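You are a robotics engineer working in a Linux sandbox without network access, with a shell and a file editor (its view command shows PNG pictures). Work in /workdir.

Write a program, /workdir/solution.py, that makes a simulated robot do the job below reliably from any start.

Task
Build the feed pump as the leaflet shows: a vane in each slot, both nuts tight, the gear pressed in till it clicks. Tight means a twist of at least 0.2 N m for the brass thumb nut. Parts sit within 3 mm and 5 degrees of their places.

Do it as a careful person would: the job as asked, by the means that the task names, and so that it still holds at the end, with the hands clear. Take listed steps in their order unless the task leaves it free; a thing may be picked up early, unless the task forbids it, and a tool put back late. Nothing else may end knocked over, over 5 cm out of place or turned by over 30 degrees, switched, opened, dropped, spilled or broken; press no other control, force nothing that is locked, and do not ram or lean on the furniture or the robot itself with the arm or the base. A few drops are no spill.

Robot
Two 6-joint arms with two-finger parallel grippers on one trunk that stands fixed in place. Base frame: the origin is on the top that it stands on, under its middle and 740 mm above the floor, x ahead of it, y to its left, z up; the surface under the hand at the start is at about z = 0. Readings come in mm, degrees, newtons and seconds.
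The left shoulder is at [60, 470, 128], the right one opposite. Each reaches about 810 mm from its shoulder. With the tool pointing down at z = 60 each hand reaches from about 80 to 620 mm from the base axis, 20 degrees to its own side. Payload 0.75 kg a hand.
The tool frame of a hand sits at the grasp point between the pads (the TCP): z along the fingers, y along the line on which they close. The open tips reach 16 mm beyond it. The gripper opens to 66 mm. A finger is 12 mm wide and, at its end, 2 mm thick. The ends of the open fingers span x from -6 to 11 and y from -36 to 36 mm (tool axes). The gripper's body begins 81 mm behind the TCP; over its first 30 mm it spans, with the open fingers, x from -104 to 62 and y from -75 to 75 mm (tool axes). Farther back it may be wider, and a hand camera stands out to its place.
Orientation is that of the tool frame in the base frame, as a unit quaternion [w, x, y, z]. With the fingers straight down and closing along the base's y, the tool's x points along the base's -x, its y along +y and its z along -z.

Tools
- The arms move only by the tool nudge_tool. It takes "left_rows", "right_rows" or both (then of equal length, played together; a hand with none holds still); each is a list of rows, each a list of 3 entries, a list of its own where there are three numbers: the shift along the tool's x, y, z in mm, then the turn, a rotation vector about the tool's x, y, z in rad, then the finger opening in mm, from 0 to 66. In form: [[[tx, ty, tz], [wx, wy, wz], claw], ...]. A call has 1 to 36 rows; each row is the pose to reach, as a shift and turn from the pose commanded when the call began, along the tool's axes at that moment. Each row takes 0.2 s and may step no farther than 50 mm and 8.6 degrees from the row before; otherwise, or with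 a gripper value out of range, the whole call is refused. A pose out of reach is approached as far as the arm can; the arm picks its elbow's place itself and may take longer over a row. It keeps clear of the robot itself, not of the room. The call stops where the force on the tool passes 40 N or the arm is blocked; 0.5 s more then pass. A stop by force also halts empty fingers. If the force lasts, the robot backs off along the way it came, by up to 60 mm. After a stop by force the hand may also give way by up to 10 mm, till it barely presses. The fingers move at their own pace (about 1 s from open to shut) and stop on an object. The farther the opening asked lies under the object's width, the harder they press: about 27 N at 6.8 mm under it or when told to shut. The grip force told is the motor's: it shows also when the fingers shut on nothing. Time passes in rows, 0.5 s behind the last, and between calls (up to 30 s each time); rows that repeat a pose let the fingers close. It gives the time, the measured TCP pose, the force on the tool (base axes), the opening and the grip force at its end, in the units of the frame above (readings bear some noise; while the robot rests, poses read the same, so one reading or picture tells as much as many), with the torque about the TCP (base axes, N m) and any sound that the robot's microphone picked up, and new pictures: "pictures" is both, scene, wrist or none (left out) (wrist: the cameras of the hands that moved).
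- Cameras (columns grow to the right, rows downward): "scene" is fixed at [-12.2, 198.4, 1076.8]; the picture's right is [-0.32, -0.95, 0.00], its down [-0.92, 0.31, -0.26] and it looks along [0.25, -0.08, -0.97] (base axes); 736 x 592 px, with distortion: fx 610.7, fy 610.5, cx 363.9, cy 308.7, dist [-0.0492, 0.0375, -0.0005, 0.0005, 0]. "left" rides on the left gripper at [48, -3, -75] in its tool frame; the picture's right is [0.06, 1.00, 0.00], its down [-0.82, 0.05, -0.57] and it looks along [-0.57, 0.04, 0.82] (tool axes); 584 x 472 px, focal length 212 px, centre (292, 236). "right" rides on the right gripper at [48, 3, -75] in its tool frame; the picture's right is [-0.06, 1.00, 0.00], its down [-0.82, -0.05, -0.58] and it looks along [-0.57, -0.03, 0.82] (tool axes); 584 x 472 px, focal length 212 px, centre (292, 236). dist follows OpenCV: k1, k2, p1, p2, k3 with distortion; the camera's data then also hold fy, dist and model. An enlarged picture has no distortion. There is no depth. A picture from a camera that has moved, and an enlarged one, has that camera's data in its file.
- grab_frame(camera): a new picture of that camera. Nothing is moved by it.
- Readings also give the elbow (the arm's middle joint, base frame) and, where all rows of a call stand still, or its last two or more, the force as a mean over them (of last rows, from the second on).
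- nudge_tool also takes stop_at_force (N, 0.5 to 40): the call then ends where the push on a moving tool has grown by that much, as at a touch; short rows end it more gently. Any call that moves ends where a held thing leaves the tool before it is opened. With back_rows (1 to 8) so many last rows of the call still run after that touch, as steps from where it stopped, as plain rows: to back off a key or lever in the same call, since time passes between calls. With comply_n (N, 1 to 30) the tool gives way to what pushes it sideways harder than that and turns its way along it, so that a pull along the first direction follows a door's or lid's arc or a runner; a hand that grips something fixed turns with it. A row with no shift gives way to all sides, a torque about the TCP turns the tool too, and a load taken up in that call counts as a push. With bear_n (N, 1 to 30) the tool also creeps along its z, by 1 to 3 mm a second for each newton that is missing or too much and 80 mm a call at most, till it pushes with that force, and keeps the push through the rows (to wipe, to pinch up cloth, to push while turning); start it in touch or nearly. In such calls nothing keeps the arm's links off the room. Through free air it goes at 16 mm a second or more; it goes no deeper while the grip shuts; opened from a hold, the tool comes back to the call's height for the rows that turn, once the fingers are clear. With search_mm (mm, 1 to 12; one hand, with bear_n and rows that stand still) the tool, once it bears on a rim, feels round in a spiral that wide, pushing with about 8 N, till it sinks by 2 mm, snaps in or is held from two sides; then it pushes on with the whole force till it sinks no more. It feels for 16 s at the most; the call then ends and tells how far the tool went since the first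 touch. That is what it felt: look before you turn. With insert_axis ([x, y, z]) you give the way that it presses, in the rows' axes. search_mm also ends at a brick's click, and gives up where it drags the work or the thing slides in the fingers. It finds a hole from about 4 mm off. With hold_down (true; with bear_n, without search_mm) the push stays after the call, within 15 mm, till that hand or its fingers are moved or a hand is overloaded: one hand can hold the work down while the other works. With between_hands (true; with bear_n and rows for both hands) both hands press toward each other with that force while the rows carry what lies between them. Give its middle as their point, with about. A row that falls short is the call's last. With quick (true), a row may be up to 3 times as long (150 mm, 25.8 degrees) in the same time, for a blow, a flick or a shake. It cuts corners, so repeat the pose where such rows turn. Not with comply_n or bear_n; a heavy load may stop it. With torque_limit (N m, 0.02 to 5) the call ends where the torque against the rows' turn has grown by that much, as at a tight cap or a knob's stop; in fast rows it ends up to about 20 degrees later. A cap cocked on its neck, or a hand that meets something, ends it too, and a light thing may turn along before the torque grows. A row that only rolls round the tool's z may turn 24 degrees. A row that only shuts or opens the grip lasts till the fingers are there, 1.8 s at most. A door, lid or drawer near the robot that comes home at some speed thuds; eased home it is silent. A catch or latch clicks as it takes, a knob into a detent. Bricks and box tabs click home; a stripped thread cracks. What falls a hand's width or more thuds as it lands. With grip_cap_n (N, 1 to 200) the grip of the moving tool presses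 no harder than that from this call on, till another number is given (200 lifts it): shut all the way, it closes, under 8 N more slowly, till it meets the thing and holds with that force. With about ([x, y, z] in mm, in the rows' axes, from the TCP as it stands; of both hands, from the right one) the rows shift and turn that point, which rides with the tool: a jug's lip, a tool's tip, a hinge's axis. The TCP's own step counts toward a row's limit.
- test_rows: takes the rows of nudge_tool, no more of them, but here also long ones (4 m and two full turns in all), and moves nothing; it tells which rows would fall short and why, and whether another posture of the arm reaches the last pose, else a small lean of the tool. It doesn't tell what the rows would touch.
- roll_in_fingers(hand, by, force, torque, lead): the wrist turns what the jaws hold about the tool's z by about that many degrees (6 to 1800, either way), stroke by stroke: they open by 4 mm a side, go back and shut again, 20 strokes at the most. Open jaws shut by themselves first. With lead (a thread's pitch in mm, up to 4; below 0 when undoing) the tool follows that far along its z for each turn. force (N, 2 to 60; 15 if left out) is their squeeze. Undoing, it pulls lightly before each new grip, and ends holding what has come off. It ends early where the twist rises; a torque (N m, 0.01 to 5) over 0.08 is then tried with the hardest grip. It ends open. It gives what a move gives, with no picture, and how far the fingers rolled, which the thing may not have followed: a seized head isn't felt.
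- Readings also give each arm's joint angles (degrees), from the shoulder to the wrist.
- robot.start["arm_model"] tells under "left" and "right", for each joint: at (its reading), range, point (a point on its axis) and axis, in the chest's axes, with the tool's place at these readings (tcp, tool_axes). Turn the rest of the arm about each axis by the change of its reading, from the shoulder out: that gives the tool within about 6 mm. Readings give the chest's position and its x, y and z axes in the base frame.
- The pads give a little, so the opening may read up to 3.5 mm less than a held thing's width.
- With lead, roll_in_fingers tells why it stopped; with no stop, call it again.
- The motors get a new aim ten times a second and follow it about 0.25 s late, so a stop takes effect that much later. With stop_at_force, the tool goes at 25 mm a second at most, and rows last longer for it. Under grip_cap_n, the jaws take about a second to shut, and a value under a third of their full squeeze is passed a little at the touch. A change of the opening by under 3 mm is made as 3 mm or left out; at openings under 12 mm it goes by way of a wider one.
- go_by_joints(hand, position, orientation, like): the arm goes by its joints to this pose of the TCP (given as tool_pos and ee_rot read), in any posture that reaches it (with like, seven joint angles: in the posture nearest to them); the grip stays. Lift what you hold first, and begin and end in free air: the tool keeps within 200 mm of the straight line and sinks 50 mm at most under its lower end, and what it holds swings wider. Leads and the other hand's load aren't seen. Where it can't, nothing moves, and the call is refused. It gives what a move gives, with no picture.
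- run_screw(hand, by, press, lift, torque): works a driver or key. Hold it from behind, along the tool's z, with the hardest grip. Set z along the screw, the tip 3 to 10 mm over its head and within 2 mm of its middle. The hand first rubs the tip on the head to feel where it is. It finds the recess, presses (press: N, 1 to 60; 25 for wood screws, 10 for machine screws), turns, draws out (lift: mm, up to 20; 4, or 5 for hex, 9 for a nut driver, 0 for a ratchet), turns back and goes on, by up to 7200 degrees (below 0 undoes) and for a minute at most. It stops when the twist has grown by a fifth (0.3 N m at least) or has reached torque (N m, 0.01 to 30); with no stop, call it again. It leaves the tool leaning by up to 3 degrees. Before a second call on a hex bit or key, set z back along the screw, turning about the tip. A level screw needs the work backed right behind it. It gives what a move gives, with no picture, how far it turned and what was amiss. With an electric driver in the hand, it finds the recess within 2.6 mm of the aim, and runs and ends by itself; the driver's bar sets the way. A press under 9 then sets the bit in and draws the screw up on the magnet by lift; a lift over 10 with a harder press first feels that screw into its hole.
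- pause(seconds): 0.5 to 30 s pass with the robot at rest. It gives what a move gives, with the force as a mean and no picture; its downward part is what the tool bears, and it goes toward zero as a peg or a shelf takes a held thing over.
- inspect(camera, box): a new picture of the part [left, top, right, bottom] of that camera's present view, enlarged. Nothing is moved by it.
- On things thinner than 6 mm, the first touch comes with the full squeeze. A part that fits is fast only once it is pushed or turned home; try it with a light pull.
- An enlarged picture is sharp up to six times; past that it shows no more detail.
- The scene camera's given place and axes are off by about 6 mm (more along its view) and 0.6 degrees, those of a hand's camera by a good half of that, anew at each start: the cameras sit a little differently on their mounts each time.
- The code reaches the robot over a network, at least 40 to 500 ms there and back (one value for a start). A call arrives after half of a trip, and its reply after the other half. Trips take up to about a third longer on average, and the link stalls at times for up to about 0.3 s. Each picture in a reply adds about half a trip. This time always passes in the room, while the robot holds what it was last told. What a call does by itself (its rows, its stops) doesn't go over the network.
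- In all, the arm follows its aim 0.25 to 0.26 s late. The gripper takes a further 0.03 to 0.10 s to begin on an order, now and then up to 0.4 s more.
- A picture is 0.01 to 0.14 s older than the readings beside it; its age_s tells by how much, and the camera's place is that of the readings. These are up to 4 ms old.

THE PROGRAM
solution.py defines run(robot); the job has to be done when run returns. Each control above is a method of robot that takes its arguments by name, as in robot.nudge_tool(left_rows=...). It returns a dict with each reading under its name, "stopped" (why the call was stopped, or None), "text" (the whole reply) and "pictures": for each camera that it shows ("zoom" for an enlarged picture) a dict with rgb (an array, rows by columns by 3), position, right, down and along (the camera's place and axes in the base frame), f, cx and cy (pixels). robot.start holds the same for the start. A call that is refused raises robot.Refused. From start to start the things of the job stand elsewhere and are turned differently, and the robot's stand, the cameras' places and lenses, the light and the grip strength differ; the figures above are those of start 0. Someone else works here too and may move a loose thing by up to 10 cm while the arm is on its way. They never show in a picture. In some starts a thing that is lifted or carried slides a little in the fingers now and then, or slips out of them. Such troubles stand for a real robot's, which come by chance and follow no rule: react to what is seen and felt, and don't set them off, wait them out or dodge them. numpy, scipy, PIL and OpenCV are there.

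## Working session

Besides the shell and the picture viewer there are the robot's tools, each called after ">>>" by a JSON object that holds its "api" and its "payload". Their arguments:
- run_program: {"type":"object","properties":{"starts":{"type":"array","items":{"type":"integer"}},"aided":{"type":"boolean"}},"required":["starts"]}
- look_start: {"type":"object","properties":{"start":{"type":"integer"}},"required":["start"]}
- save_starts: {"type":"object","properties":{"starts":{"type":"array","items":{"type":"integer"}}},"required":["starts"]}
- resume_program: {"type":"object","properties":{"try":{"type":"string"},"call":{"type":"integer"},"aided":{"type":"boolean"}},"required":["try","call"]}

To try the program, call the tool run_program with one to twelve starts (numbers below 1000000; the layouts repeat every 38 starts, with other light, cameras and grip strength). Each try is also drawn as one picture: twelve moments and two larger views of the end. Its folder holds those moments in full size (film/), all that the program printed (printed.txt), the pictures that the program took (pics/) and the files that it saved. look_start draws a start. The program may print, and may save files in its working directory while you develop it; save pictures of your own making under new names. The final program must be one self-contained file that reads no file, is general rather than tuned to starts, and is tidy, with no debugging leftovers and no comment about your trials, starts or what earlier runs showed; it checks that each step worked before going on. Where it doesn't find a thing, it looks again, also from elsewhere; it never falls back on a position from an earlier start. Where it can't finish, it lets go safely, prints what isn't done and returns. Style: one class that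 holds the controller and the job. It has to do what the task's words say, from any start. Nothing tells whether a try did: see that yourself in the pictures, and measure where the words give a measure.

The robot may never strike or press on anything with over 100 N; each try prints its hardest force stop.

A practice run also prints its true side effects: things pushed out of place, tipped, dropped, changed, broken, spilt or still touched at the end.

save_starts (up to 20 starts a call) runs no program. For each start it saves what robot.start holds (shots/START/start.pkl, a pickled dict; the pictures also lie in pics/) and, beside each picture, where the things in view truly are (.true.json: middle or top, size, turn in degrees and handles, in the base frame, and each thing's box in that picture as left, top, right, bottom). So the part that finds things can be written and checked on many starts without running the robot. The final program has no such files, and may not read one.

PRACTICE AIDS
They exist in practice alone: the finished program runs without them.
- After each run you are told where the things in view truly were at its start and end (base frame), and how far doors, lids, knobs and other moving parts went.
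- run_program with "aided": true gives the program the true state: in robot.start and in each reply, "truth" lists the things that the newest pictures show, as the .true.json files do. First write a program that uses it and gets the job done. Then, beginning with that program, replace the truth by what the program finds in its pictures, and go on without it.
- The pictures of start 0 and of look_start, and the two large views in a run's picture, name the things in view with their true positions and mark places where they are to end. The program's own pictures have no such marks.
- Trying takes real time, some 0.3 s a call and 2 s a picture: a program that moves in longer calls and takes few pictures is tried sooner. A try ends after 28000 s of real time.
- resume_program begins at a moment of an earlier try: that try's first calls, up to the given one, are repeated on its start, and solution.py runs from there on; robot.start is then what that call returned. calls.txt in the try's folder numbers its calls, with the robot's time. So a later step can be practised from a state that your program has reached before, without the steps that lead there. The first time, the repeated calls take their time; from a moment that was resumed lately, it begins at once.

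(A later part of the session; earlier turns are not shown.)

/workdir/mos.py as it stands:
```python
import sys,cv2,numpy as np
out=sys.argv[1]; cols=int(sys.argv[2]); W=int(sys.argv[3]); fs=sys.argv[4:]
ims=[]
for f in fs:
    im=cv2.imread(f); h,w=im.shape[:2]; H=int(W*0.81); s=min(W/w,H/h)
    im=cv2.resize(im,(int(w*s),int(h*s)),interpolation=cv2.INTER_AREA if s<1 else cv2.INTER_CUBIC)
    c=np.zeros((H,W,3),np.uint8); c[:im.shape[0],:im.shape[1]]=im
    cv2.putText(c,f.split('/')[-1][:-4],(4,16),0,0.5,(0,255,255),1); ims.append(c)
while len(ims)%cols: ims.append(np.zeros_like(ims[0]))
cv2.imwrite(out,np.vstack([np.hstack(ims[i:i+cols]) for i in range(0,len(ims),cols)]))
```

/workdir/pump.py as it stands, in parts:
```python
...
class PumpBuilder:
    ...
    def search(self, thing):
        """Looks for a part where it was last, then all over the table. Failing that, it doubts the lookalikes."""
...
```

```bash
cd /workdir && ls runs/036_start97/pics | sed -n '1,6p'; ls runs/036_start97/pics | grep -E "^(26[0-9]|27[01])"; sed -n '/^\[260 /,/^\[272 /p' runs/036_start97/log.txt | cut -c1-170; echo; sed -n '/^\[316 /,/^\[335 /p' runs/036_start85/log.txt | cut -c1-170
```

```text
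000_left.json
000_left.png
000_right.json
000_right.png
000_scene.json
000_scene.png
264_zoom.json
264_zoom.png
265_zoom.json
265_zoom.png
267_zoom.json
267_zoom.png
[260 t440 r382]    lower True 2 9.5 -> [-1.8  0.6 -1.6] [0.6, -0.1, 3.4] 
[260 t440 r382] DIP vane True [-1.91  0.53 -4.59] r 280 l out -1.0
[262 t444 r389]    lower True 2 6.3 -> [-3.5  2.3  0.4] [2.6, -3.5, 0.5] 
[267 t451 r394] sight l liner True #103 score 0.69 seen 0.81 inn [-0.13  0.4   0.08  0.74 -0.38  0.15] at [ -0.3  -0.   36.9 179.8]
[267 t451 r394] sight l block True #104 score 0.61 seen 0.89 inn [ 0.37 -0.19 -0.8   0.4  -0.02 -0.1 ] at [255.9 334.   -0.1  51.2]
[268 t451 r395] seated vane False
[270 t455 r397] sight l liner True #105 score 0.67 seen 0.83 inn [-0.15  0.49 -0.13  0.81  0.54  0.19] at [ -0.2   0.1  37.  179.8]
[270 t455 r397] sight l block True #106 score 0.62 seen 0.79 inn [ 0.46 -0.44 -0.09 -0.09 -0.12 -0.05] at [255.9 334.   -0.1  51.2]
[271 t455 r398] seated vane True
[271 t455 r398] CHECKPOINT 05
[271 t455 r398] STEP fit_part vane
[271 t455 r398] PLAN vane left cost 7.6 pick 5.1 lean 20 open 21 from [355. -88.  -0.] direct 0.8s
[273 t461 r402] sight l vane True #107 score 0.89 seen 1.00 inn [ 2.83 -5.84  2.72 -1.5  -0.55  1.44] at [361.6 -89.6   0.  100.1]
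[276 t466 r404] sight l vane True #108 score 0.91 seen 1.00 inn [ 0.17  0.99  0.64 -0.31 -0.41  0.52] at [361.  -89.7   0.  100.1]
[276 t466 r404] settle True 0 [ 0.21 -0.35 -2.62] -> [ 0.21 -0.35 -2.62 -0.09  0.05  0.06]
[278 t470 r406]    lower True 2 20.7 -> [ 1.5 -1.3  4.4] [-1.2, 2.7, -0.5] 
[282 t477 r408] settle False 4 [ 1.53 -1.28  4.41] -> [-0.52  0.74 -2.39 -0.12  0.24 -0.1 ]
[283 t478 r408] closed 4.0
[286 t486 r414] sight l liner True #109 score 0.70 seen 0.81 inn [-0.14  1.35  0.18  0.45  0.45  0.07] at [ -0.2   0.1  37.  179.8]
[286 t486 r414] sight l block True #110 score 0.59 seen 0.80 inn [ 0.57 -0.32  0.32  0.03 -0.13  0.07] at [257.4 337.4  -0.1  51.5]
[288 t489 r416] held vane True #111 score 0.67/0.83 seen 0.51 change [ 1.04 -0.17 -4.49  0.06 -4.28 -0.32] w 4.0
[289 t489 r417] sight l rotor True #112 score 0.81 seen 0.63 inn [-0.26  0.1   0.24  0.22  0.06  0.15] at [-2.6 -0.1 17.1 90.4]
[291 t492 r421] sight l rotor True #113 score 0.84 seen 0.33 inn [-0.17  0.66 -0.06  0.81  0.75  0.06] at [-2.6 -0.2 17.1 90.4]
[297 t502 r436] settle False 6 [ 0.34 -0.49 -1.2 ] -> [-0.51  1.22 -1.28  0.37  0.29  0.12]
[299 t505 r443]    lower False 2 11.3 -> [ -2.8   2.6 -10.9] [-0.3, 1.3, 12.5] 
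[299 t505 r443] DIP vane False [-4.02 -0.3   4.82] r 229 l out -1.0
[302 t509 r446] held vane True #114 score 0.90 seen 0.50 change [ 0.29  0.07 -0.54 -0.12  0.57  0.08] w 4.0
[303 t509 r447] sight l rotor True #115 score 0.81 seen 0.51 inn [-0.   -0.05  0.44  0.26  0.04  0.19] at [-2.7 -0.3 17.1 90.6]
[305 t511 r449] sight l rotor True #116 score 0.81 seen 0.40 inn [-0.45  0.1   0.09  0.69  0.45 -0.04] at [-2.9 -0.4 17.1 90.5]
[311 t522 r467] settle False 6 [-0.14  0.95 -1.86] -> [-0.84  0.61 -1.28  0.38 -0.07 -0.2 ]
[314 t527 r478]    lower False 3 11.3 -> [ -4.1   3.1 -10.7] [0.1, 0.1, 11.3] 
[314 t527 r478] DIP vane False [-5.37  0.13  4.57] r 231 l out -1.0
[317 t531 r482] held vane True #117 score 0.85 seen 0.53 change [ 0.08  0.1   0.29 -0.51 -0.69  0.13] w 4.0
[318 t531 r483] sight l rotor True #118 score 0.80 seen 0.58 inn [-0.01  0.22  0.18  0.18  0.02  0.1 ] at [-2.8 -0.4 17.1 90.6]
[320 t533 r485] sight l rotor True #119 score 0.85 seen 0.32 inn [-0.62  0.23  0.06  0.65  0.56 -0.09] at [-2.9 -0.4 17.1 90.6]
[320 t533 r485] settle True 0 [-0.12  0.26 -1.84] -> [-0.12  0.26 -1.84  0.19  0.13  0.11]
[322 t537 r492]    lower False 2 11.9 -> [ -3.7   2.3 -10.9] [0.5, 0.0, 10.0] 
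[322 t537 r492] DIP vane False [-4.55  0.49  4.83] r 230 l out -1.0
[325 t541 r498] held vane True #120 score 0.86 seen 0.51 change [ 0.09 -0.03 -0.24  0.02  0.42  0.55] w 4.0
[326 t541 r499] sight l rotor True #121 score 0.79 seen 0.53 inn [-0.14  0.42 -0.04  0.22  0.03  0.01] at [-2.8 -0.2 17.1 90.5]
[328 t543 r502] sight l rotor True #122 score 0.83 seen 0.41 inn [-0.54  0.11 -0.1   0.7   0.73 -0.03] at [-2.9 -0.3 17.1 90.5]
[328 t543 r502] settle True 0 [-0.2  -0.22 -1.2 ] -> [-0.2  -0.22 -1.2  -0.01 -0.04 -0.13]
[330 t547 r509]    lower False 2 11.2 -> [ -3.7   2.7 -10.6] [-1.7, -0.3, 7.7] 
[330 t547 r509] DIP vane False [-4.78  0.12  4.45] r 231 l out -1.0
[333 t551 r513] held vane True #123 score 0.84 seen 0.52 change [-0.25 -0.02  0.72  0.32 -0.9  -0.31] w 4.0
[334 t551 r514] sight l rotor True #124 score 0.80 seen 0.60 inn [ 0.11  0.2   0.07  0.05 -0.01  0.04] at [-2.7 -0.3 17.1 90.5]
[336 t554 r517] sight l rotor True #125 score 0.84 seen 0.35 inn [-0.49  0.48 -0.28  0.62  0.6  -0.05] at [-2.7 -0.3 17.1 90.5]
[339 t559 r520] settle True 3 [ 0.55  0.42 -1.22] -> [ 0.16 -0.13 -0.87 -0.24 -0.06 -0.05]
[341 t562 r527]    lower False 2 10.9 -> [ -3.3   2.6 -10.3] [-1.0, -0.2, 10.4] 
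[341 t562 r527] DIP vane False [-4.43 -0.02  4.23] r 230 l out -1.0
[344 t566 r532] held vane True #126 score 0.86 seen 0.52 change [ 0.07  0.03 -0.16 -0.28  0.47  0.06] w 4.0
[345 t566 r533] sight l rotor True #127 score 0.80 seen 0.57 inn [-0.03  0.   -0.04  0.02 -0.05  0.25] at [-2.8 -0.2 17.1 90.7]
[347 t568 r536] sight l rotor True #128 score 0.86 seen 0.30 inn [-0.29  0.48 -0.11  0.59  0.61  0.06] at [-2.7 -0.2 17.1 90.7]
[348 t571 r537] settle True 1 [ 0.08  0.01 -2.25] -> [ 0.27 -0.17 -1.7  -0.25 -0.04  0.04]
[350 t574 r544]    lower False 2 11.7 -> [ -2.8   2.5 -11. ] [0.2, 0.6, 10.2] 
[350 t574 r544] DIP vane False [-3.95 -0.26  4.92] r 228 l out -1.0
[353 t578 r549] held vane True #129 score 0.76/0.77 seen 0.89 change [ 0.36 -0.1  -0.14  0.29  0.5   1.  ] w 4.0
[354 t578 r550] sight l rotor True #130 score 0.81 seen 0.60 inn [-0.06  0.02  0.11  0.04  0.02  0.01] at [-2.8 -0.2 17.1 90.7]
[356 t580 r552] sight l rotor True #131 score 0.76 seen 0.48 inn [ 0.71 -0.66  2.02 -1.73 -2.22  0.11] at [-2.8  0.1 17.1 90.8]
[361 t589 r558] settle True 5 [-0.69  1.05 -1.34] -> [-0.06  0.26 -0.05 -0.18 -0.34  0.05]
[363 t592 r564]    lower False 2 10.0 -> [-3.4  3.  -9.2] [0.6, 0.2, 11.4] 
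[363 t592 r564] DIP vane False [-4.73 -0.35  3.1 ] r 232 l out -1.0
[364 t594 r566] TROUBLE RuntimeError('the vane does not go in')
[364 t594 r566] CHECKPOINT 06
[368 t602 r571] held vane True #132 score 0.88 seen 0.53 change [-0.5   0.11  1.17 -0.21 -1.25 -0.97] w 4.0
[371 t608 r574]    lower True 3 24.6 -> [0.5 0.7 1.6] [-1.0, 0.4, -0.6] 
[371 t608 r574] settle True 0 [0.46 0.78 1.61] -> [0.46 0.78 1.61 0.25 0.02 0.04]
[374 t613 r577]    lower False 3 16.4 -> [ -1.6   2.5 -10.2] [-0.1, 2.4, 4.9] 
[378 t620 r580] STEP fit_part vane
[380 t624 r582] sight l block True #133 score 0.63 seen 0.72 inn [ 0.24  0.48 -2.05  0.65 -0.37 -0.36] at [257.1 337.4  -0.1  51.3]
[380 t624 r582] finds l #134 ['vane~1 0.86 a0.73', 'vane 0.93 a0.99', 'vane~1 0.46 a1.00']
[381 t624 r583]   ident vane -> vane~1 #135 ['vane 0.30', 'vane 0.16', 'vane 0.01', 'vane~0 0.41', 'vane~0 0.41', 'vane~0 0.00', 'vane~1 0.89', 'vane~1 0.01', 'vane~1 0.0
[381 t624 r583]   enter vane True new [ 0.07 -0.06  1.57  1.58  1.73  0.02]
[382 t624 r585]   ident vane -> vane #136 ['vane 0.87', 'vane 0.62', 'vane 0.77', 'vane~0 0.39', 'vane~0 0.38', 'vane~0 0.47', 'vane~1 0.16', 'vane~1 0.16', 'vane~1 0.09'
[382 t624 r585]   enter vane False old None
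[383 t624 r586]   ident vane -> vane #137 ['vane 0.87', 'vane 0.84', 'vane 0.02', 'vane~0 0.39', 'vane~0 0.38', 'vane~0 0.40', 'vane~1 0.14', 'vane~1 0.13', 'vane~1 0.12'
[383 t624 r586]   enter vane False old None
[383 t624 r593] PLAN vane right cost 0.8 pick 0.0 lean 0 open 21 from [ 333. -119.    0.] ('spot', array([162.,  28.,   0.]), np.float64(1.0)) 7.3s
[387 t643 r603] sight r vane True #138 score 0.81 seen 1.00 inn [ 1.89 -3.01 -0.33  0.62  0.68  0.45] at [ 333.8 -120.6    0.    73.7]
[389 t646 r605] sight r vane True #139 score 0.87 seen 1.00 inn [-0.24  0.16 -0.15  0.81 -0.23  0.  ] at [ 333.7 -120.6    0.    73.7]
[389 t646 r605] settle True 0 [-0.18 -0.16 -0.17] -> [-0.18 -0.16 -0.17  0.05 -0.05 -0.05]
[391 t650 r607]    lower True 2 16.6 -> [ 0.1 -0.5 -0.4] [0.5, 1.0, -0.1] 
[391 t650 r607] settle True 0 [ 0.06 -0.52 -0.44] -> [ 0.06 -0.52 -0.44 -0.04  0.01  0.04]
[392 t651 r608] closed 4.0
[395 t658 r614] held vane True #140 score 0.78/0.87 seen 0.56 change [ 0.25 -0.1  -1.66  0.91 -2.89 -0.34] w 4.0
[398 t664 r618]    lower True 3 27.4 -> [ 0.2 -1.1 -1. ] [0.7, 1.9, -1.2] 
[398 t664 r618] settle True 0 [ 0.19 -1.15 -1.01] -> [ 0.19 -1.15 -1.01 -0.25  0.08 -0.17]
[401 t669 r622]    lower False 3 19.0 -> [ -0.7  -1.9 -10.2] [0.4, 2.2, 8.5] 
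[405 t676 r627] CHECKPOINT 07
[406 t678 r628] STEP fit_part vane
[409 t690 r635] finds l #141 ['vane 0.85 a1.00', 'vane~1 0.46 a1.00']
[410 t690 r636]   ident vane -> vane #142 ['vane 0.72', 'vane 0.64', 'vane 0.47', 'vane~0 0.31', 'vane~0 0.38', 'vane~0 0.25', 'vane~1 0.10', 'vane~1 0.11', 'vane~1 0.10'
[410 t690 r636]   enter vane True new [ 0.    0.    4.16  0.23 -1.88 -0.  ]
[411 t690 r638]   ident vane -> vane #143 ['vane 0.75', 'vane 0.64', 'vane 0.46', 'vane~0 0.38', 'vane~0 0.31', 'vane~0 0.15', 'vane~1 0.09', 'vane~1 0.08', 'vane~1 0.08'
[411 t690 r638]   enter vane True old [ 0.35 -0.16 -1.73  0.65  0.46 -0.78]
[411 t690 r638] PLAN vane left cost 0.7 pick 0.0 lean 0 open 21 from [163.  33.   0.] direct 0.2s
[413 t696 r641] sight l vane True #144 score 0.84 seen 1.00 inn [ 0.61  0.48  0.57 -0.45 -0.33 -0.74] at [163.5  33.3   0.   89.6]
[415 t699 r644] sight l vane True #145 score 0.86 seen 1.00 inn [-0.12  0.12 -0.79 -0.57 -0.14 -0.22] at [163.3  33.6  -0.   89.4]
[416 t701 r645] settle True 1 [ 1.28 -0.49 -0.38] -> [ 0.97 -0.19 -0.5   0.   -0.07 -0.15]
[418 t705 r647]    lower True 2 16.9 -> [-0.1  0.6 -2.2] [-0.1, -2.0, -0.2] 
[421 t710 r650] settle True 3 [-0.07  0.56 -2.17] -> [0.14 0.53 0.01 0.24 0.03 0.25]
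[422 t711 r651] closed 4.0
[425 t718 r658] sight l liner True #146 score 0.68 seen 0.63 inn [-0.03  0.58 -0.14  0.16 -0.02  0.27] at [ -0.2   0.2  36.9 179.8]
[425 t718 r658] sight l block True #147 score 0.62 seen 0.78 inn [ 0.38 -0.26 -0.23  0.12 -0.13  0.06] at [257.8 336.1  -0.1  51.2]
[427 t721 r661] held vane True #148 score 0.89 seen 0.48 change [-0.4  -0.03  0.41 -0.   -0.87 -0.31] w 4.0
[428 t721 r663] sight l rotor True #149 score 0.75 seen 0.33 inn [-0.39 -0.87  1.41 -1.6   0.38 -1.01] at [-2.7  0.1 17.1 90.1]
[430 t724 r666] sight l rotor True #150 score 0.81 seen 0.30 inn [ 0.42 -0.62  1.61 -1.04 -1.45  0.63] at [-2.8  0.2 17.2 90.3]
[431 t726 r667] settle True 1 [-0.84  0.39 -1.48] -> [-0.13 -0.12 -0.47  0.07  0.07  0.16]
[434 t731 r677]    lower True 3 10.5 -> [-0.4  0.6 -0.1] [-0.8, 0.1, -0.2] 
[434 t731 r677] DIP vane True [-0.71 -0.2  -5.91] r 228 l out -1.0
[435 t733 r678]    lower True 1 4.1 -> [-0.2  0.4 -0.4] [1.5, 0.1, -0.4] 
[440 t740 r683] sight l liner True #151 score 0.72 seen 0.81 inn [ 0.25  0.26 -0.48  0.24  0.43  0.  ] at [ -0.2   0.2  36.9 179.8]
[440 t740 r684] sight l block True #152 score 0.65 seen 0.64 inn [ 0.5   0.02  0.26  0.13 -0.27  0.01] at [257.8 336.1  -0.1  51.2]
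[441 t740 r685] seated vane True
[441 t740 r685] CHECKPOINT 08
[441 t740 r685] STEP fit_part vane
[441 t740 r688] PLAN vane left cost 4.9 pick 1.7 lean -20 open 28 from [109. 352.   0.] ('spot', array([234., 208.,   0.]), np.float64(1.0)) 3.0s
[443 t747 r692] sight l vane True #153 score 0.90 seen 1.00 inn [-0.05 -0.15  0.77 -2.66 -1.26  0.93] at [108.1 353.3  -0.   16.8]
[445 t750 r694] sight l vane True #154 score 0.84 seen 1.00 inn [ 0.3  -0.13 -1.7   0.93 -0.05 -0.06] at [108.3 353.2  -0.   16.7]
[445 t750 r694] settle True 0 [-0.34  0.82 -0.57] -> [-0.34  0.82 -0.57  0.26  0.21 -0.24]
[450 t758 r698]    lower True 5 18.6 -> [-0.1  1.8 -1.3] [1.6, 0.6, -0.3] 
[454 t765 r701] settle True 4 [-0.09  1.79 -1.31] -> [ 0.69  0.26  0.07 -0.13 -0.13  0.19]
[455 t766 r702] closed 10.9
[458 t772 r708] held vane True #155 score 0.94 seen 0.35 change [ 0.17 -0.    0.16  0.03  0.82 -0.09] w 10.9
[461 t778 r711]    lower True 3 25.9 -> [ 0.6 -0.7 -1.4] [-0.3, 1.7, -0.1] 
[461 t778 r711] settle True 0 [ 0.58 -0.68 -1.41] -> [ 0.58 -0.68 -1.41  0.08  0.03  0.19]
[464 t784 r715]    lower False 3 19.4 -> [ -0.7   0.9 -16.4] [-0.6, 1.6, 9.0] 
[468 t791 r720] CHECKPOINT 09
[468 t791 r720] STEP fit_part vane
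[470 t794 r723] finds l #156 ['vane~1 0.79 a0.81']
[471 t794 r725]   ident vane -> vane~1 #157 ['vane 0.02', 'vane 0.19', 'vane 0.13', 'vane~0 0.22', 'vane~0 0.02', 'vane~0 0.29', 'vane~1 0.72', 'vane~1 0.15', 'vane~1 0.1
[471 t794 r725]   enter vane True new [-0.   -0.05  0.61  1.24 -0.14  0.01]
[471 t794 r728] PLAN vane~1 left cost 12.7 pick 7.1 lean -41 open 28 from [242. 201.   2.] ('spot', array([474., 616.,   0.]), np.float64(1.0)) 3.0s
[473 t803 r734] sight l vane~1 True #158 score 0.83 seen 1.00 inn [ 3.16  3.22  2.89 -1.96  1.52  0.03] at [252.9 207.7   0.   30. ]
[475 t806 r736] sight l vane~1 True #159 score 0.84 seen 1.00 inn [-0.81 -0.34 -1.87  0.84  0.25  0.12] at [252.6 206.4   0.   30.3]
[477 t810 r738] settle True 2 [-0.34 -1.55 -0.73] -> [-0.35  0.04  0.16 -0.26  0.24 -0.03]
[479 t814 r741]    lower True 2 14.0 -> [-0.1  0.4 -0.9] [1.2, 0.5, 1.2] 
[479 t814 r741] settle True 0 [-0.06  0.35 -0.88] -> [-0.06  0.35 -0.88  0.07  0.29  0.07]
[480 t815 r741] closed 10.9
[483 t824 r748] held vane True #160 score 0.93 seen 0.51 change [-0.34 -0.15  0.77 -0.11  0.74  0.31] w 10.9
[486 t830 r752]    lower True 3 25.4 -> [-1.5  0.  -0.5] [1.3, -0.3, -0.4] 
[486 t830 r752] settle True 0 [-1.55  0.05 -0.5 ] -> [-1.55  0.05 -0.5   0.19  0.55  0.11]
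[489 t836 r757]    lower False 3 18.5 -> [-2.7 -0.9 -9.8] [-2.4, -2.1, 5.4] 
[493 t843 r761] CHECKPOINT 10
[493 t843 r761] STEP fit_part vane
[496 t849 r765] finds l #161 ['vane 0.93 a1.00', 'vane~1 0.53 a1.00']
[497 t849 r767]   ident vane -> vane #162 ['vane 0.87', 'vane 0.06', 'vane 0.31', 'vane~0 0.37', 'vane~0 0.33', 'vane~0 0.05', 'vane~1 0.15', 'vane~1 0.15', 'vane~1 0.08'
[497 t849 r767]   enter vane True new [ 0.    0.    5.95 -0.37 -0.33  0.  ]
[498 t849 r768]   ident vane -> vane #163 ['vane 0.85', 'vane 0.13', 'vane 0.30', 'vane~0 0.36', 'vane~0 0.31', 'vane~0 0.05', 'vane~1 0.14', 'vane~1 0.13', 'vane~1 0.09'
[498 t849 r768]   enter vane True old [-0.63 -0.38  3.91 -0.2  -0.11  0.55]
[498 t849 r768] PLAN vane left cost 1.4 pick 0.4 lean 0 open 21 from [477. 615.   0.] direct 0.1s
[500 t856 r773] sight l vane True #164 score 0.84 seen 1.00 inn [ 0.45  0.77  5.03 -0.69 -0.45 -1.1 ] at [477.8 614.7   0.  119. ]
[502 t859 r776] sight l vane True #165 score 0.83 seen 1.00 inn [-0.62  1.12  3.62 -1.02 -0.7   0.35] at [477.7 614.9   0.1 119.1]
[503 t861 r777] settle True 1 [1.8  0.15 0.79] -> [ 1.    0.03  0.08 -0.07 -0.08 -0.04]
[505 t865 r779]    lower True 2 16.3 -> [-0.5 -0.4 -0.5] [0.2, -0.8, -0.3] 
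[505 t865 r779] settle True 0 [-0.55 -0.37 -0.47] -> [-0.55 -0.37 -0.47 -0.18  0.18 -0.22]
[506 t866 r779] closed 4.0
[509 t874 r786] sight l liner True #166 score 0.63 seen 0.66 inn [-0.3   1.06 -0.39  1.04 -0.59  0.28] at [ -0.2   0.2  36.9 179.8]
< truncated lines 171-635 >
...22 r918] sight l nut True #176 score 0.79 seen 1.00 inn [-0.07  0.18  0.33  0.31 -0.26 -0.  ] at [-37.6   0.1  67.    0. ]
[567 t1022 r918] seated nut True
[567 t1022 r918] CHECKPOINT 17
[567 t1022 r918] STEP fit_part nut
[567 t1022 r920] PLAN nut~2 left cost 37.0 pick 3.5 lean -41 open 42 from [431. 374.  15.] ('spot', array([313., 289.,  13.]), np.float64(0.0)) 2.3s
[569 t1031 r925] sight l nut~2 True #177 score 0.53 seen 1.00 inn [-0.89 -1.38  0.81 -0.3   0.94 -0.  ] at [430.  373.5  -0.    8.5]
[571 t1034 r927] sight l nut~2 True #178 score 0.57 seen 1.00 inn [-0.37 -0.36  1.97 -0.46 -0.32  0.  ] at [429.6 373.1   0.    6.7]
[572 t1036 r928] settle True 1 [-0.54  0.9   2.24] -> [-0.67  0.25  2.62  0.06 -0.19 -0.02]
[574 t1040 r930]    lower True 2 19.9 -> [-0.4  0.4 -0.1] [1.0, 0.5, -0.2] 
[574 t1040 r930] settle True 0 [-0.4   0.43 -0.07] -> [-0.4   0.43 -0.07  0.06 -0.01  0.12]
[575 t1042 r930] closed 24.4
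[578 t1051 r938] held nut True #179 score 0.59/0.58 seen 0.85 change [ 0.47 -0.18 -0.21 -0.44 -0.24 -0.39] w 24.4
[581 t1057 r942]    lower True 3 25.4 -> [0.5 0.7 1. ] [0.1, 0.3, -1.6] 
[581 t1057 r942] settle True 0 [0.48 0.72 0.93] -> [ 0.48  0.72  0.93  0.09 -0.23  0.02]
[585 t1064 r947]    lower False 4 17.0 -> [-3.3  2.6 -7.5] [-0.6, 0.1, 11.2] 
[589 t1071 r951] CHECKPOINT 18
[589 t1071 r951] STEP fit_part nut
[591 t1076 r955] finds l #180 ['nut~1 0.68 a0.50', 'nut~1 0.59 a0.96', 'nut~1 0.57 a0.50']
[592 t1076 r957]   ident nut -> nut~1 #181 ['rotor 0.19', 'rotor~0 0.49', 'rotor~1 0.23', 'rotor~2 0.13', 'nut 0.15', 'nut~0 0.15', 'nut~1 0.64', 'nut~2 0.10', 'gear 0.15
[592 t1076 r957]   enter nut True new [ 0.35 -0.77 -3.6   3.47  1.58 -0.  ]
[593 t1076 r958]   ident nut -> nut~1 #182 ['rotor 0.13', 'rotor~0 0.14', 'rotor~1 0.12', 'rotor~2 0.11', 'nut 0.30', 'nut~0 0.32', 'nut~1 0.53', 'nut~2 0.33', 'gear 0.15
[593 t1076 r958]   enter nut False old None
[594 t1076 r960]   ident nut -> gear~1 #183 ['rotor 0.24', 'rotor~0 0.18', 'rotor~1 0.64', 'rotor~2 0.16', 'nut 0.08', 'nut~0 0.15', 'nut~1 0.75', 'nut~2 0.14', 'gear 0.1
[594 t1076 r960]   enter gear False old None
[594 t1076 r964] PLAN nut~1 left cost 50.3 pick 7.1 lean 0 open 42 from [428. 426.  12.] ('spot', array([313., 295.,  13.]), np.float64(0.0)) 4.6s
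[596 t1089 r970] sight l nut~1 False #184 score 0.45 seen 1.00 inn None at [431.7 418.7  -0.  -64.2]
[597 t1089 r970] sight l nut~1 False #185 score 0.45 seen 1.00 inn None at [431.7 418.7  -0.  -64.2]
[597 t1089 r970] TROUBLE RuntimeError('the nut is not where it was')
[597 t1089 r971] CHECKPOINT 19
[599 t1093 r972] STEP fit_part nut
[601 t1097 r976] finds l #186 ['nut~1 0.67 a0.88', 'nut~1 0.66 a0.41', 'nut~1 0.54 a0.50']
[602 t1097 r978]   ident nut -> nut~1 #187 ['rotor 0.17', 'rotor~0 0.15', 'rotor~1 0.14', 'rotor~2 0.14', 'nut 0.28', 'nut~0 0.28', 'nut~1 0.58', 'nut~2 0.27', 'gear 0.12
[602 t1097 r978]   enter nut True new [ 0.1   0.05  4.01 -0.24  0.46 -0.  ]
[603 t1097 r979]   ident nut -> None #188 ['rotor 0.09', 'rotor~0 0.17', 'rotor~1 0.42', 'rotor~2 0.12', 'nut 0.15', 'nut~0 0.18', 'nut~1 0.26', 'nut~2 0.15', 'gear 0.12'
[604 t1097 r981]   ident nut -> gear~1 #189 ['rotor 0.17', 'rotor~0 0.15', 'rotor~1 0.68', 'rotor~2 0.14', 'nut 0.16', 'nut~0 0.19', 'nut~1 0.20', 'nut~2 0.15', 'gear 0.1
[604 t1097 r981]   enter gear False old None
[604 t1097 r983] PLAN nut~1 left cost 8.8 pick 3.5 lean -41 open 42 from [319. 288.  13.] ('spot', array([318., 328.,   0.]), np.float64(1.0)) 2.4s
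[606 t1108 r988] sight l nut~1 True #190 score 0.74 seen 1.00 inn [-0.51  0.33  0.93 -0.16  0.17 -0.1 ] at [325.1 291.9   0.   28.9]
[608 t1111 r990] sight l nut~1 True #191 score 0.69 seen 1.00 inn [ 0.37 -0.65  0.45 -0.    0.38  0.06] at [325.4 291.3   0.   28.9]
[608 t1111 r990] settle True 0 [-0.45 -0.2   0.89] -> [-0.45 -0.2   0.89  0.1   0.18  0.09]
[611 t1118 r993]    lower True 3 26.7 -> [-0.4 -0.  -0. ] [0.5, 0.0, -0.4] 
[611 t1118 r993] settle True 0 [-0.42 -0.05 -0.04] -> [-0.42 -0.05 -0.04  0.06  0.05  0.06]
[612 t1119 r994] closed 24.6
[615 t1127 r1004] held nut True #192 score 0.71/0.71 seen 0.75 change [-0.38 -0.03  0.96 -0.   -0.77 -0.01] w 24.4
[618 t1134 r1009]    lower True 3 25.7 -> [0.9 1.6 0.7] [0.8, -0.5, -0.4] 
[618 t1134 r1009] settle True 0 [0.91 1.65 0.68] -> [ 0.91  1.65  0.68  0.35  0.01 -0.07]
[621 t1139 r1014]    lower False 3 17.3 -> [-1.4  1.5 -7.1] [-6.0, 0.6, 14.5] 
[625 t1146 r1018] CHECKPOINT 20
[625 t1146 r1018] STEP fit_part nut
[627 t1151 r1023] finds l #193 ['nut 0.74 a0.94', 'nut~1 0.69 a0.60', 'nut~1 0.69 a0.52', 'nut~0 0.48 a0.61']
[628 t1151 r1024]   ident nut -> nut #194 ['rotor 0.13', 'rotor~0 0.13', 'rotor~1 0.10', 'rotor~2 0.16', 'nut 0.83', 'nut~0 0.35', 'nut~1 0.27', 'nut~2 0.48', 'gear 0.25'
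[628 t1151 r1024]   enter nut True new [ 0.    0.    1.71 -0.3   0.    0.  ]
[629 t1151 r1026]   ident nut -> gear~1 #195 ['rotor 0.15', 'rotor~0 0.27', 'rotor~1 0.67', 'rotor~2 0.14', 'nut 0.15', 'nut~0 0.22', 'nut~1 0.65', 'nut~2 0.19', 'gear 0.
[629 t1151 r1026]   enter gear False old None
[630 t1151 r1027]   ident nut -> nut~1 #196 ['rotor 0.16', 'rotor~0 0.21', 'rotor~1 0.60', 'rotor~2 0.18', 'nut 0.14', 'nut~0 0.18', 'nut~1 0.62', 'nut~2 0.11', 'gear 0.1
[630 t1151 r1027]   enter nut False old None
[631 t1151 r1029]   ident nut -> gear~1 #197 ['rotor 0.16', 'rotor~0 0.29', 'rotor~1 0.65', 'rotor~2 0.13', 'nut 0.13', 'nut~0 0.23', 'nut~1 0.66', 'nut~2 0.22', 'gear 0.
[631 t1151 r1029]   enter gear False old None
[631 t1151 r1029] PLAN nut left cost 0.0 pick 0.0 lean 0 open 42 from [321. 326.   0.] direct 0.5s
[633 t1160 r1033] sight l nut True #198 score 0.79 seen 1.00 inn [-0.25  0.38  0.95  0.1  -0.08 -0.  ] at [320.5 325.9   0.   -1.8]
[635 t1163 r1035] sight l nut True #199 score 0.79 seen 1.00 inn [-0.02 -0.01  0.04  0.08 -0.1  -0.  ] at [320.5 325.8   0.   -1.9]
[636 t1164 r1036] settle True 1 [-1.3   0.1   0.05] -> [-0.8   0.24 -0.35 -0.17  0.02 -0.05]
[640 t1172 r1040]    lower True 4 19.4 -> [-0.  -0.3 -1. ] [-0.6, -0.1, -0.8] 
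[644 t1178 r1043] settle False 4 [-0.02 -0.31 -1.01] -> [ 1.05  0.37 -0.05 -0.07 -0.08 -0.2 ]
[645 t1179 r1044] closed 24.3
[648 t1186 r1049] sight l cover True #200 score 0.87 seen 0.59 inn [-0.15 -0.15 -0.01  0.75  0.43  0.15] at [-0.  -0.6 57.   0. ]
[648 t1186 r1049] sight l block True #201 score 0.68 seen 0.53 inn [-0.19 -0.01  0.9   0.06 -0.06  0.05] at [263.7 481.4   0.1  44.5]
[650 t1188 r1053] held nut True #202 score 0.76/0.77 seen 0.85 change [ 0.35  0.03  1.07 -0.14  0.37 -0.  ] w 24.4
[651 t1188 r1054] sight l cover True #203 score 0.88 seen 0.50 inn [ 0.47  0.27 -0.25  0.71  0.54  0.05] at [ 0.  -0.6 57.   0. ]
[651 t1188 r1054] sight l block True #204 score 0.79 seen 0.23 inn [-0.27 -0.14 -0.28 -0.05  0.13  0.11] at [263.9 481.1   0.1  44.3]
[653 t1191 r1056] sight l cover True #205 score 0.89 seen 0.48 inn [-0.06  0.01 -0.19  0.55  0.48  0.03] at [ 0.1 -0.6 57.   0. ]
[653 t1191 r1056] sight l block True #206 score 0.92 seen 0.14 inn [-0.52 -0.25 -0.53 -0.01  0.23  0.06] at [263.9 481.    0.1  44.3]
[654 t1193 r1058] settle True 1 [ 0.38  0.4  -1.23] -> [-0.17 -0.41 -1.31 -0.09  0.28  0.07]
[656 t1197 r1062]    lower True 2 11.3 -> [ 0.5 -0.1 -0.5] [-0.2, -1.4, -1.4] swing
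[656 t1197 r1062] DIP nut True [ 0.55  0.24 -5.57] r 234 l out -1.0
[656 t1197 r1062]    lower True 0 2.2 -> [ 0.5 -0.1 -2.2] [-0.2, -1.4, -1.4] 
[661 t1203 r1069] sight l cover True #207 score 0.90 seen 0.53 inn [ 0.03  0.14 -0.1   0.58  0.23 -0.01] at [ 0.1 -0.6 57.   0. ]
[661 t1203 r1069] sight l block True #208 score 0.77 seen 0.31 inn [-0.42 -1.09  1.91 -1.35  0.31  0.17] at [263.9 480.9   0.1  44.3]
[662 t1203 r1070] sight l nut True #209 score 0.78 seen 1.00 inn [-0.04  0.11  0.58 -0.1  -0.01 -0.  ] at [37.1  0.1 74.3  0. ]
[662 t1203 r1070] seated nut True
[662 t1203 r1070] CHECKPOINT 21
[662 t1203 r1070] STEP tighten
[664 t1208 r1073] sight l cover True #210 score 0.84 seen 0.62 inn [-0.04 -0.33  0.06 -0.84 -0.67  0.11] at [ 0.1 -0.6 56.9  0. ]
[664 t1208 r1073] sight l block True #211 score 0.83 seen 0.34 inn [-0.86 -0.43  2.19 -0.4   1.4   0.02] at [263.9 480.9   0.1  44.3]
[665 t1208 r1074] sight l nut True #212 score 0.80 seen 1.00 inn [ 0.03 -0.12  0.42 -0.04  0.14  0.  ] at [37.1  0.  74.3  0. ]
[667 t1213 r1076] settle True 1 [-1.03 -0.32 -1.17] -> [-0.68  0.18 -0.76 -0.15  0.02  0.18]
[671 t1220 r1080]    lower True 4 22.8 -> [-1.2 -0.  -2.4] [2.2, 0.3, 0.3] 
[672 t1221 r1081] settle True 1 [-1.23 -0.02 -2.42] -> [-0.54  0.12 -0.1  -0.11  0.1  -0.16]
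[673 t1225 r1087]    twist 22.5 180 0.03 w 25.1 g 18.0
[674 t1228 r1090] settle True 0 [-0.51 -0.08 -0.  ] -> [-0.51 -0.08 -0.   -0.09  0.07 -0.01]
[675 t1232 r1095]    twist 22.5 180 0.04 w 25.0 g 20.7
[676 t1235 r1097] settle True 0 [-0.31 -0.24  0.05] -> [-0.31 -0.24  0.05 -0.25  0.01 -0.1 ]
[677 t1239 r1103]    twist 22.5 180 0.04 w 25.0 g 18.9
[678 t1242 r1106] settle True 0 [-0.31 -0.39  0.09] -> [-0.31 -0.39  0.09 -0.09  0.05  0.13]
[679 t1246 r1111]    twist 22.5 180 0.06 w 25.0 g 17.4
[680 t1249 r1114] settle True 0 [-0.43 -0.06  0.08] -> [-0.43 -0.06  0.08 -0.07  0.08 -0.03]
[681 t1253 r1122]    twist 22.5 180 -0.01 w 25.0 g 17.4
[682 t1256 r1125] settle True 0 [-0.14 -0.68  0.09] -> [-0.14 -0.68  0.09 -0.12  0.06  0.3 ]
[683 t1260 r1134]    twist 22.5 180 0.08 w 25.0 g 16.6
[684 t1263 r1137] settle True 0 [-0.02 -0.71 -0.19] -> [-0.02 -0.71 -0.19 -0.07  0.08  0.17]
[685 t1266 r1142]    twist 22.5 180 0.1 w 24.8 g 17.8
[686 t1270 r1145] settle True 0 [ 0.09  0.28 -0.04] -> [ 0.09  0.28 -0.04 -0.1   0.01  0.04]
[687 t1272 r1148]    twist 0 0 -0.02 w 24.4 g 33.1
[688 t1273 r1152]    twist 0 4 0.04 w 24.4 g 32.5
[689 t1275 r1155]    twist 0 4 0.05 w 24.4 g 33.2
[690 t1277 r1159]    twist 0 4 0.01 w 24.4 g 32.6
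[691 t1279 r1162]    twist 0 4 0.02 w 24.4 g 33.4
[692 t1280 r1165]    twist 0 4 0.03 w 24.4 g 33.1
[693 t1282 r1169]    twist 0 4 0.01 w 24.4 g 33.2
[694 t1284 r1173]    twist 0 4 0.02 w 24.4 g 33.4
[695 t1286 r1177]    twist 0 4 0.06 w 24.4 g 32.7
[696 t1287 r1180]    twist 0 4 0.0 w 24.4 g 33.2
[697 t1290 r1182] settle True 0 [-0.04  0.18 -0.02] -> [-0.04  0.18 -0.02 -0.18  0.1  -0.03]
[698 t1293 r1187]    twist 22.5 180 0.06 w 24.8 g 16.5
[699 t1296 r1189] settle True 0 [ 0.13  0.18 -0.01] -> [ 0.13  0.18 -0.01 -0.11  0.12 -0.11]
[700 t1300 r1195]    twist 22.5 180 0.03 w 24.8 g 18.5
[701 t1303 r1197] settle True 0 [ 0.17 -0.25  0.08] -> [ 0.17 -0.25  0.08 -0.13  0.08  0.17]
[702 t1307 r1203]    twist 22.5 180 -0.01 w 24.8 g 16.6
[703 t1310 r1205] settle True 0 [-0.07 -0.11  0.01] -> [-0.07 -0.11  0.01 -0.07  0.17  0.32]
[704 t1314 r1210]    twist 22.5 180 0.03 w 24.8 g 16.6
[705 t1317 r1213] settle True 0 [-0.04 -0.35 -0.03] -> [-0.04 -0.35 -0.03 -0.12  0.09 -0.11]
[706 t1321 r1218]    twist 22.5 180 0.16 w 24.7 g 18.3
[707 t1324 r1220] settle True 0 [-0.16  0.35 -0.21] -> [-0.16  0.35 -0.21 -0.13  0.11 -0.12]
[708 t1326 r1222]    twist 0 0 0.05 w 24.4 g 33.4
[709 t1328 r1225]    twist 0 4 0.2 w 24.4 g 33.1
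[710 t1329 r1227]    twist 0 4 0.23 w 24.4 g 32.7
[711 t1331 r1230]    twist 0 4 0.29 w 24.4 g 32.5
[712 t1333 r1232]    twist 0 4 0.34 w 24.4 g 32.9
[717 t1340 r1236] sight l cover True #213 score 0.89 seen 0.63 inn [-0.12 -0.02  0.01 -0.82 -0.62 -0.05] at [ 0.1 -0.6 56.9  0. ]
[717 t1340 r1236] sight l block True #214 score 0.76 seen 0.51 inn [-0.44 -0.23  0.8  -0.22  0.48  0.05] at [263.7 481.2   0.1  44.3]
[718 t1340 r1237] sight l nut True #215 score 0.80 seen 1.00 inn [-0.14 -0.08  0.1   0.17  0.31  0.  ] at [37.  0. 67. -0.]
[718 t1340 r1237] seated nut True
[718 t1340 r1237] CHECKPOINT 22
[718 t1340 r1237] STEP fit_part gear
[718 t1340 r1238] PLAN gear left cost 1.7 pick 0.9 lean 10 open 51 from [457.  60.   0.] direct 1.3s
[721 t1352 r1243] sight l gear True #216 score 0.72 seen 1.00 inn [ 0.32  0.2   0.5   0.35 -0.3  -0.  ] at [457.3  59.9   0.   -6.8]
[723 t1355 r1245] sight l gear True #217 score 0.80 seen 1.00 inn [ 0.14  0.37 -0.73  0.03 -0.21 -0.  ] at [457.4  60.1   0.   -6.7]
[725 t1358 r1246] settle True 2 [-1.28 -0.07  0.48] -> [ 0.41 -0.82  0.56 -0.2  -0.2   0.02]
[727 t1362 r1247]    lower True 2 19.3 -> [-0.2  0.3 -0.1] [0.6, 0.4, -1.2] 
[727 t1362 r1247] settle True 0 [-0.24  0.27 -0.05] -> [-0.24  0.27 -0.05  0.15  0.05 -0.24]
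[728 t1364 r1248] closed 33.7
[731 t1373 r1253] sight l cover True #218 score 0.71 seen 0.53 inn [ 0.28 -0.04  0.05 -0.56 -1.96  0.2 ] at [ 0.1 -0.6 56.9  0. ]
[731 t1373 r1253] sight l block True #219 score 0.71 seen 0.40 inn [ 0.41  0.39  1.49  0.39 -0.5  -0.12] at [263.7 481.    0.1  44.3]
[733 t1376 r1255] held gear True #220 score 0.82 seen 0.83 change [ 0.16  0.08  0.58 -0.2   0.14  0.04] w 33.7
[734 t1376 r1256] sight l cover True #221 score 0.79 seen 0.49 inn [-0.12  0.3   1.94  3.13  0.86  0.03] at [ 0.1 -0.6 56.9  0. ]
[734 t1376 r1256] sight l block True #222 score 0.65 seen 0.40 inn [ 0.63  0.17  1.1   0.37 -0.53 -0.24] at [263.6 480.8   0.1  44.3]
[736 t1379 r1258] sight l cover True #223 score 0.81 seen 0.45 inn [-0.56  0.28  0.49  1.45  1.94  0.09] at [ 0.1 -0.6 56.9  0. ]
[736 t1379 r1258] sight l block True #224 score 0.66 seen 0.39 inn [-0.24 -0.41 -0.3  -0.23  0.18 -0.21] at [263.6 481.    0.2  44.4]
[741 t1387 r1262] settle True 5 [-0.17  0.79 -1.92] -> [-0.04  0.06 -0.59 -0.23 -0.17 -0.04]
[743 t1390 r1264]    lower True 2 10.6 -> [ 0.3 -0.1 -1.3] [1.8, 0.7, -0.6] 
[743 t1390 r1264] DIP gear True [ 0.28  0.13 -4.7 ] r 202 l out -0.98
[745 t1394 r1269]    lower True 2 18.8 -> [-0.5 -0.1 -1.3] [1.3, 1.1, -0.2] 
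[750 t1400 r1274] sight l cover True #225 score 0.84 seen 0.43 inn [-0.05 -0.22 -0.34 -0.4   0.09 -0.  ] at [ 0.1 -0.6 56.9  0.1]
[750 t1400 r1274] sight l block True #226 score 0.77 seen 0.36 inn [ 0.39  0.11 -0.33  0.12 -0.23  0.06] at [263.6 481.    0.1  44.4]
[751 t1400 r1275] sight l gear True #227 score 0.87 seen 1.00 inn [-0.52 -0.28  0.28 -0.18 -0.09 -0.  ] at [-3.4  0.2 43.5 30. ]
[751 t1400 r1275] seated gear True
[751 t1400 r1275] CHECKPOINT 23
[751 t1400 r1275] STEP press_in
[753 t1404 r1277] sight l cover True #228 score 0.85 seen 0.37 inn [ 0.62 -0.09 -0.71 -0.61 -1.59  0.2 ] at [ 0.1 -0.6 56.9  0.1]
[753 t1404 r1277] sight l block True #229 score 0.74 seen 0.59 inn [-0.12 -0.29  0.32 -0.24  0.09 -0.01] at [263.6 481.    0.1  44.4]
[754 t1406 r1278] closed 0.0
[755 t1408 r1278] settle True 0 [-0.5   0.38 -1.01] -> [-0.5   0.38 -1.01  0.1   0.37 -0.03]
[758 t1414 r1283]    lower False 3 13.0 -> [-1.6 -0.2 -6.9] [-3.7, -0.2, 11.8] 
   HEARD 761 nudge_tool heard: snap
[764 t1423 r1296] sight l cover True #230 score 0.85 seen 0.35 inn [ 0.2   0.03 -0.35 -0.37 -1.25  0.13] at [ 0.1 -0.6 56.9  0.1]
[764 t1423 r1296] sight l block True #231 score 0.74 seen 0.58 inn [-0.08 -0.21  0.48 -0.14  0.03 -0.06] at [263.6 481.    0.1  44.4]
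[765 t1423 r1296] sight l gear True #232 score 0.81 seen 1.00 inn [ 0.08 -0.   -0.7  -0.05  0.14  0.  ] at [-3.3  0.2 43.5 30. ]
[765 t1423 r1296] seated gear True
[765 t1423 r1296] STEP finish
[766 t1428 r1298] END
```

```bash
cd /workdir && cat > dev/lg.py <<'E'
import sys,re,glob
d=glob.glob(f'/workdir/runs/{sys.argv[1]}')[0]; a,b=int(sys.argv[2]),int(sys.argv[3]); pat=sys.argv[4] if len(sys.argv)>4 else ''
n=0; k=0
for l in open(d+'/log.txt'):
    m=re.match(r'\[(\d+) ',l) or re.match(r'\s+(?:STOP|HEARD) (\d+)',l)
    if m: n=int(m[1])
    if a<=n<=b and re.search(pat,l) and 'settle True 0' not in l:
        l=re.sub(r' t\d+ r\d+','',l); l=re.sub(r'\s+',' ',l); print(l[:165]); k+=1
        if k>=60: print('...'); break
E
python dev/lg.py 036_start85 316 335; ls runs/036_start97/pics | grep -E "^(26[0-9]|27[01]).*png"; python mos.py /tmp/m.png 3 520 runs/036_start97/pics/268_zoom.png runs/036_start97/pics/271_zoom.png runs/036_start97/pics/270_zoom.png runs/036_start85/f109_* runs/036_start85/f110_* runs/036_start85/f111_*
```

```text
[316] held vane True #109 score 0.76/0.77 seen 0.36 change [ 0.05 -0.13 -0.19 -0.03 -0.39 0.34] w 3.8 
[317] sight l rotor True #110 score 0.85 seen 0.44 inn [ 0. 0.31 -0.46 0.89 0.28 0.43] at [-2.9 -0.3 17.2 89.7] 
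[319] sight l rotor True #111 score 0.89 seen 0.29 inn [ 0.18 0.3 -0.24 0.63 0.11 0.57] at [-2.9 -0.3 17.2 89.7] 
[321] settle True 2 [ 0.05 -0.75 -2.42] -> [-0.22 0.01 -1.22 0.16 0.01 0.37] 
[325] lower False 4 11.2 -> [-3.1 -0.2 -7.5] [-9.4, -1.4, 22.5] 
[325] DIP vane False [-1.95 2.73 1.47] r 192 l out -0.46 
[328] held vane True #112 score 0.78/0.75 seen 0.73 change [ 0.04 -0.28 -1.21 0.75 -0.08 0.04] w 3.8 
[329] sight l rotor True #113 score 0.86 seen 0.36 inn [ 0.69 -0.59 0.6 -0.57 -1.01 -0.35] at [-3. -0.4 17.2 89.4] 
[331] sight l rotor True #114 score 0.86 seen 0.28 inn [ 0.43 0.26 0.18 -0.19 -0.22 0.43] at [-2.9 -0.4 17.2 89.5] 
[334] lower False 3 11.8 -> [-4.2 -0.6 -8.4] [-3.8, -2.2, 17.3] 
[334] DIP vane False [-2.32 3.89 2.38] r 193 l out -0.45 
264_zoom.png
265_zoom.png
267_zoom.png[ WARN:0@0.008] global loadsave.cpp:275 findDecoder imread_('runs/036_start97/pics/268_zoom.png'): can't open/read file: check file path/integrity
Traceback (most recent call last):
  File "/workdir/mos.py", line 5, in <module>
    im=cv2.imread(f); h,w=im.shape[:2]; H=int(W*0.81); s=min(W/w,H/h)
                          ^^^^^^^^
AttributeError: 'NoneType' object has no attribute 'shape'
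```

```bash
cd /workdir && ls runs/036_start97/pics | wc -l; ls runs/036_start97/pics | grep png | tr '\n' ' ' | cut -c1-900; echo; sed -n '1,3p;268,272p' runs/036_start97/calls.txt | cut -c1-200
```

```text
438
000_left.png 000_right.png 000_scene.png 001_zoom.png 002_zoom.png 008_zoom.png 009_zoom.png 011_zoom.png 012_zoom.png 015_zoom.png 016_zoom.png 019_zoom.png 020_zoom.png 021_zoom.png 022_zoom.png 023_zoom.png 026_zoom.png 027_zoom.png 028_zoom.png 031_zoom.png 032_zoom.png 033_zoom.png 034_zoom.png 037_zoom.png 039_zoom.png 043_zoom.png 046_zoom.png 047_zoom.png 049_zoom.png 052_zoom.png 053_zoom.png 054_zoom.png 055_zoom.png 058_zoom.png 062_zoom.png 065_zoom.png 068_zoom.png 071_zoom.png 075_zoom.png 077_zoom.png 085_zoom.png 087_zoom.png 088_zoom.png 090_zoom.png 106_zoom.png 107_zoom.png 110_zoom.png 112_zoom.png 121_zoom.png 123_zoom.png 124_zoom.png 126_zoom.png 142_zoom.png 143_zoom.png 146_zoom.png 148_zoom.png 155_zoom.png 157_zoom.png 158_zoom.png 160_zoom.png 170_zoom.png 171_zoom.png 174_zoom.png 188_zoom.png 189_zoom.png 191_zoom.png 194_zoom.png 202_zoom.png 204_zoom.png 2

1 0.2 s inspect
2 0.8 s inspect
3 2.1 s go_by_joints
268 451.9 s inspect
269 454.7 s nudge_tool
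270 454.9 s inspect
271 455.5 s inspect
272 461.2 s nudge_tool
```

```bash
cd /workdir && ls runs/036_start97/pics | grep -E "^(2[5-8][0-9]).*png" | tr '\n' ' '; cat runs/036_start97/pics/267_zoom.json | head -c 600; python mos.py /tmp/m.png 3 520 runs/036_start97/pics/264_zoom.png runs/036_start97/pics/265_zoom.png runs/036_start97/pics/267_zoom.png runs/036_start85/f109_* runs/036_start85/f110_* runs/036_start85/f111_*
```

```text
264_zoom.png 265_zoom.png 267_zoom.png 279_zoom.png 280_zoom.png 283_zoom.png {"position": [241.0, 352.6, 174.3], "right": [0.6068, 0.7938, 0.0414], "down": [0.6615, -0.5331, 0.5275], "along": [0.4408, -0.2927, -0.8486], "f": 872.2, "cx": 283.8, "cy": 697.7, "age_s": 0.039}
```

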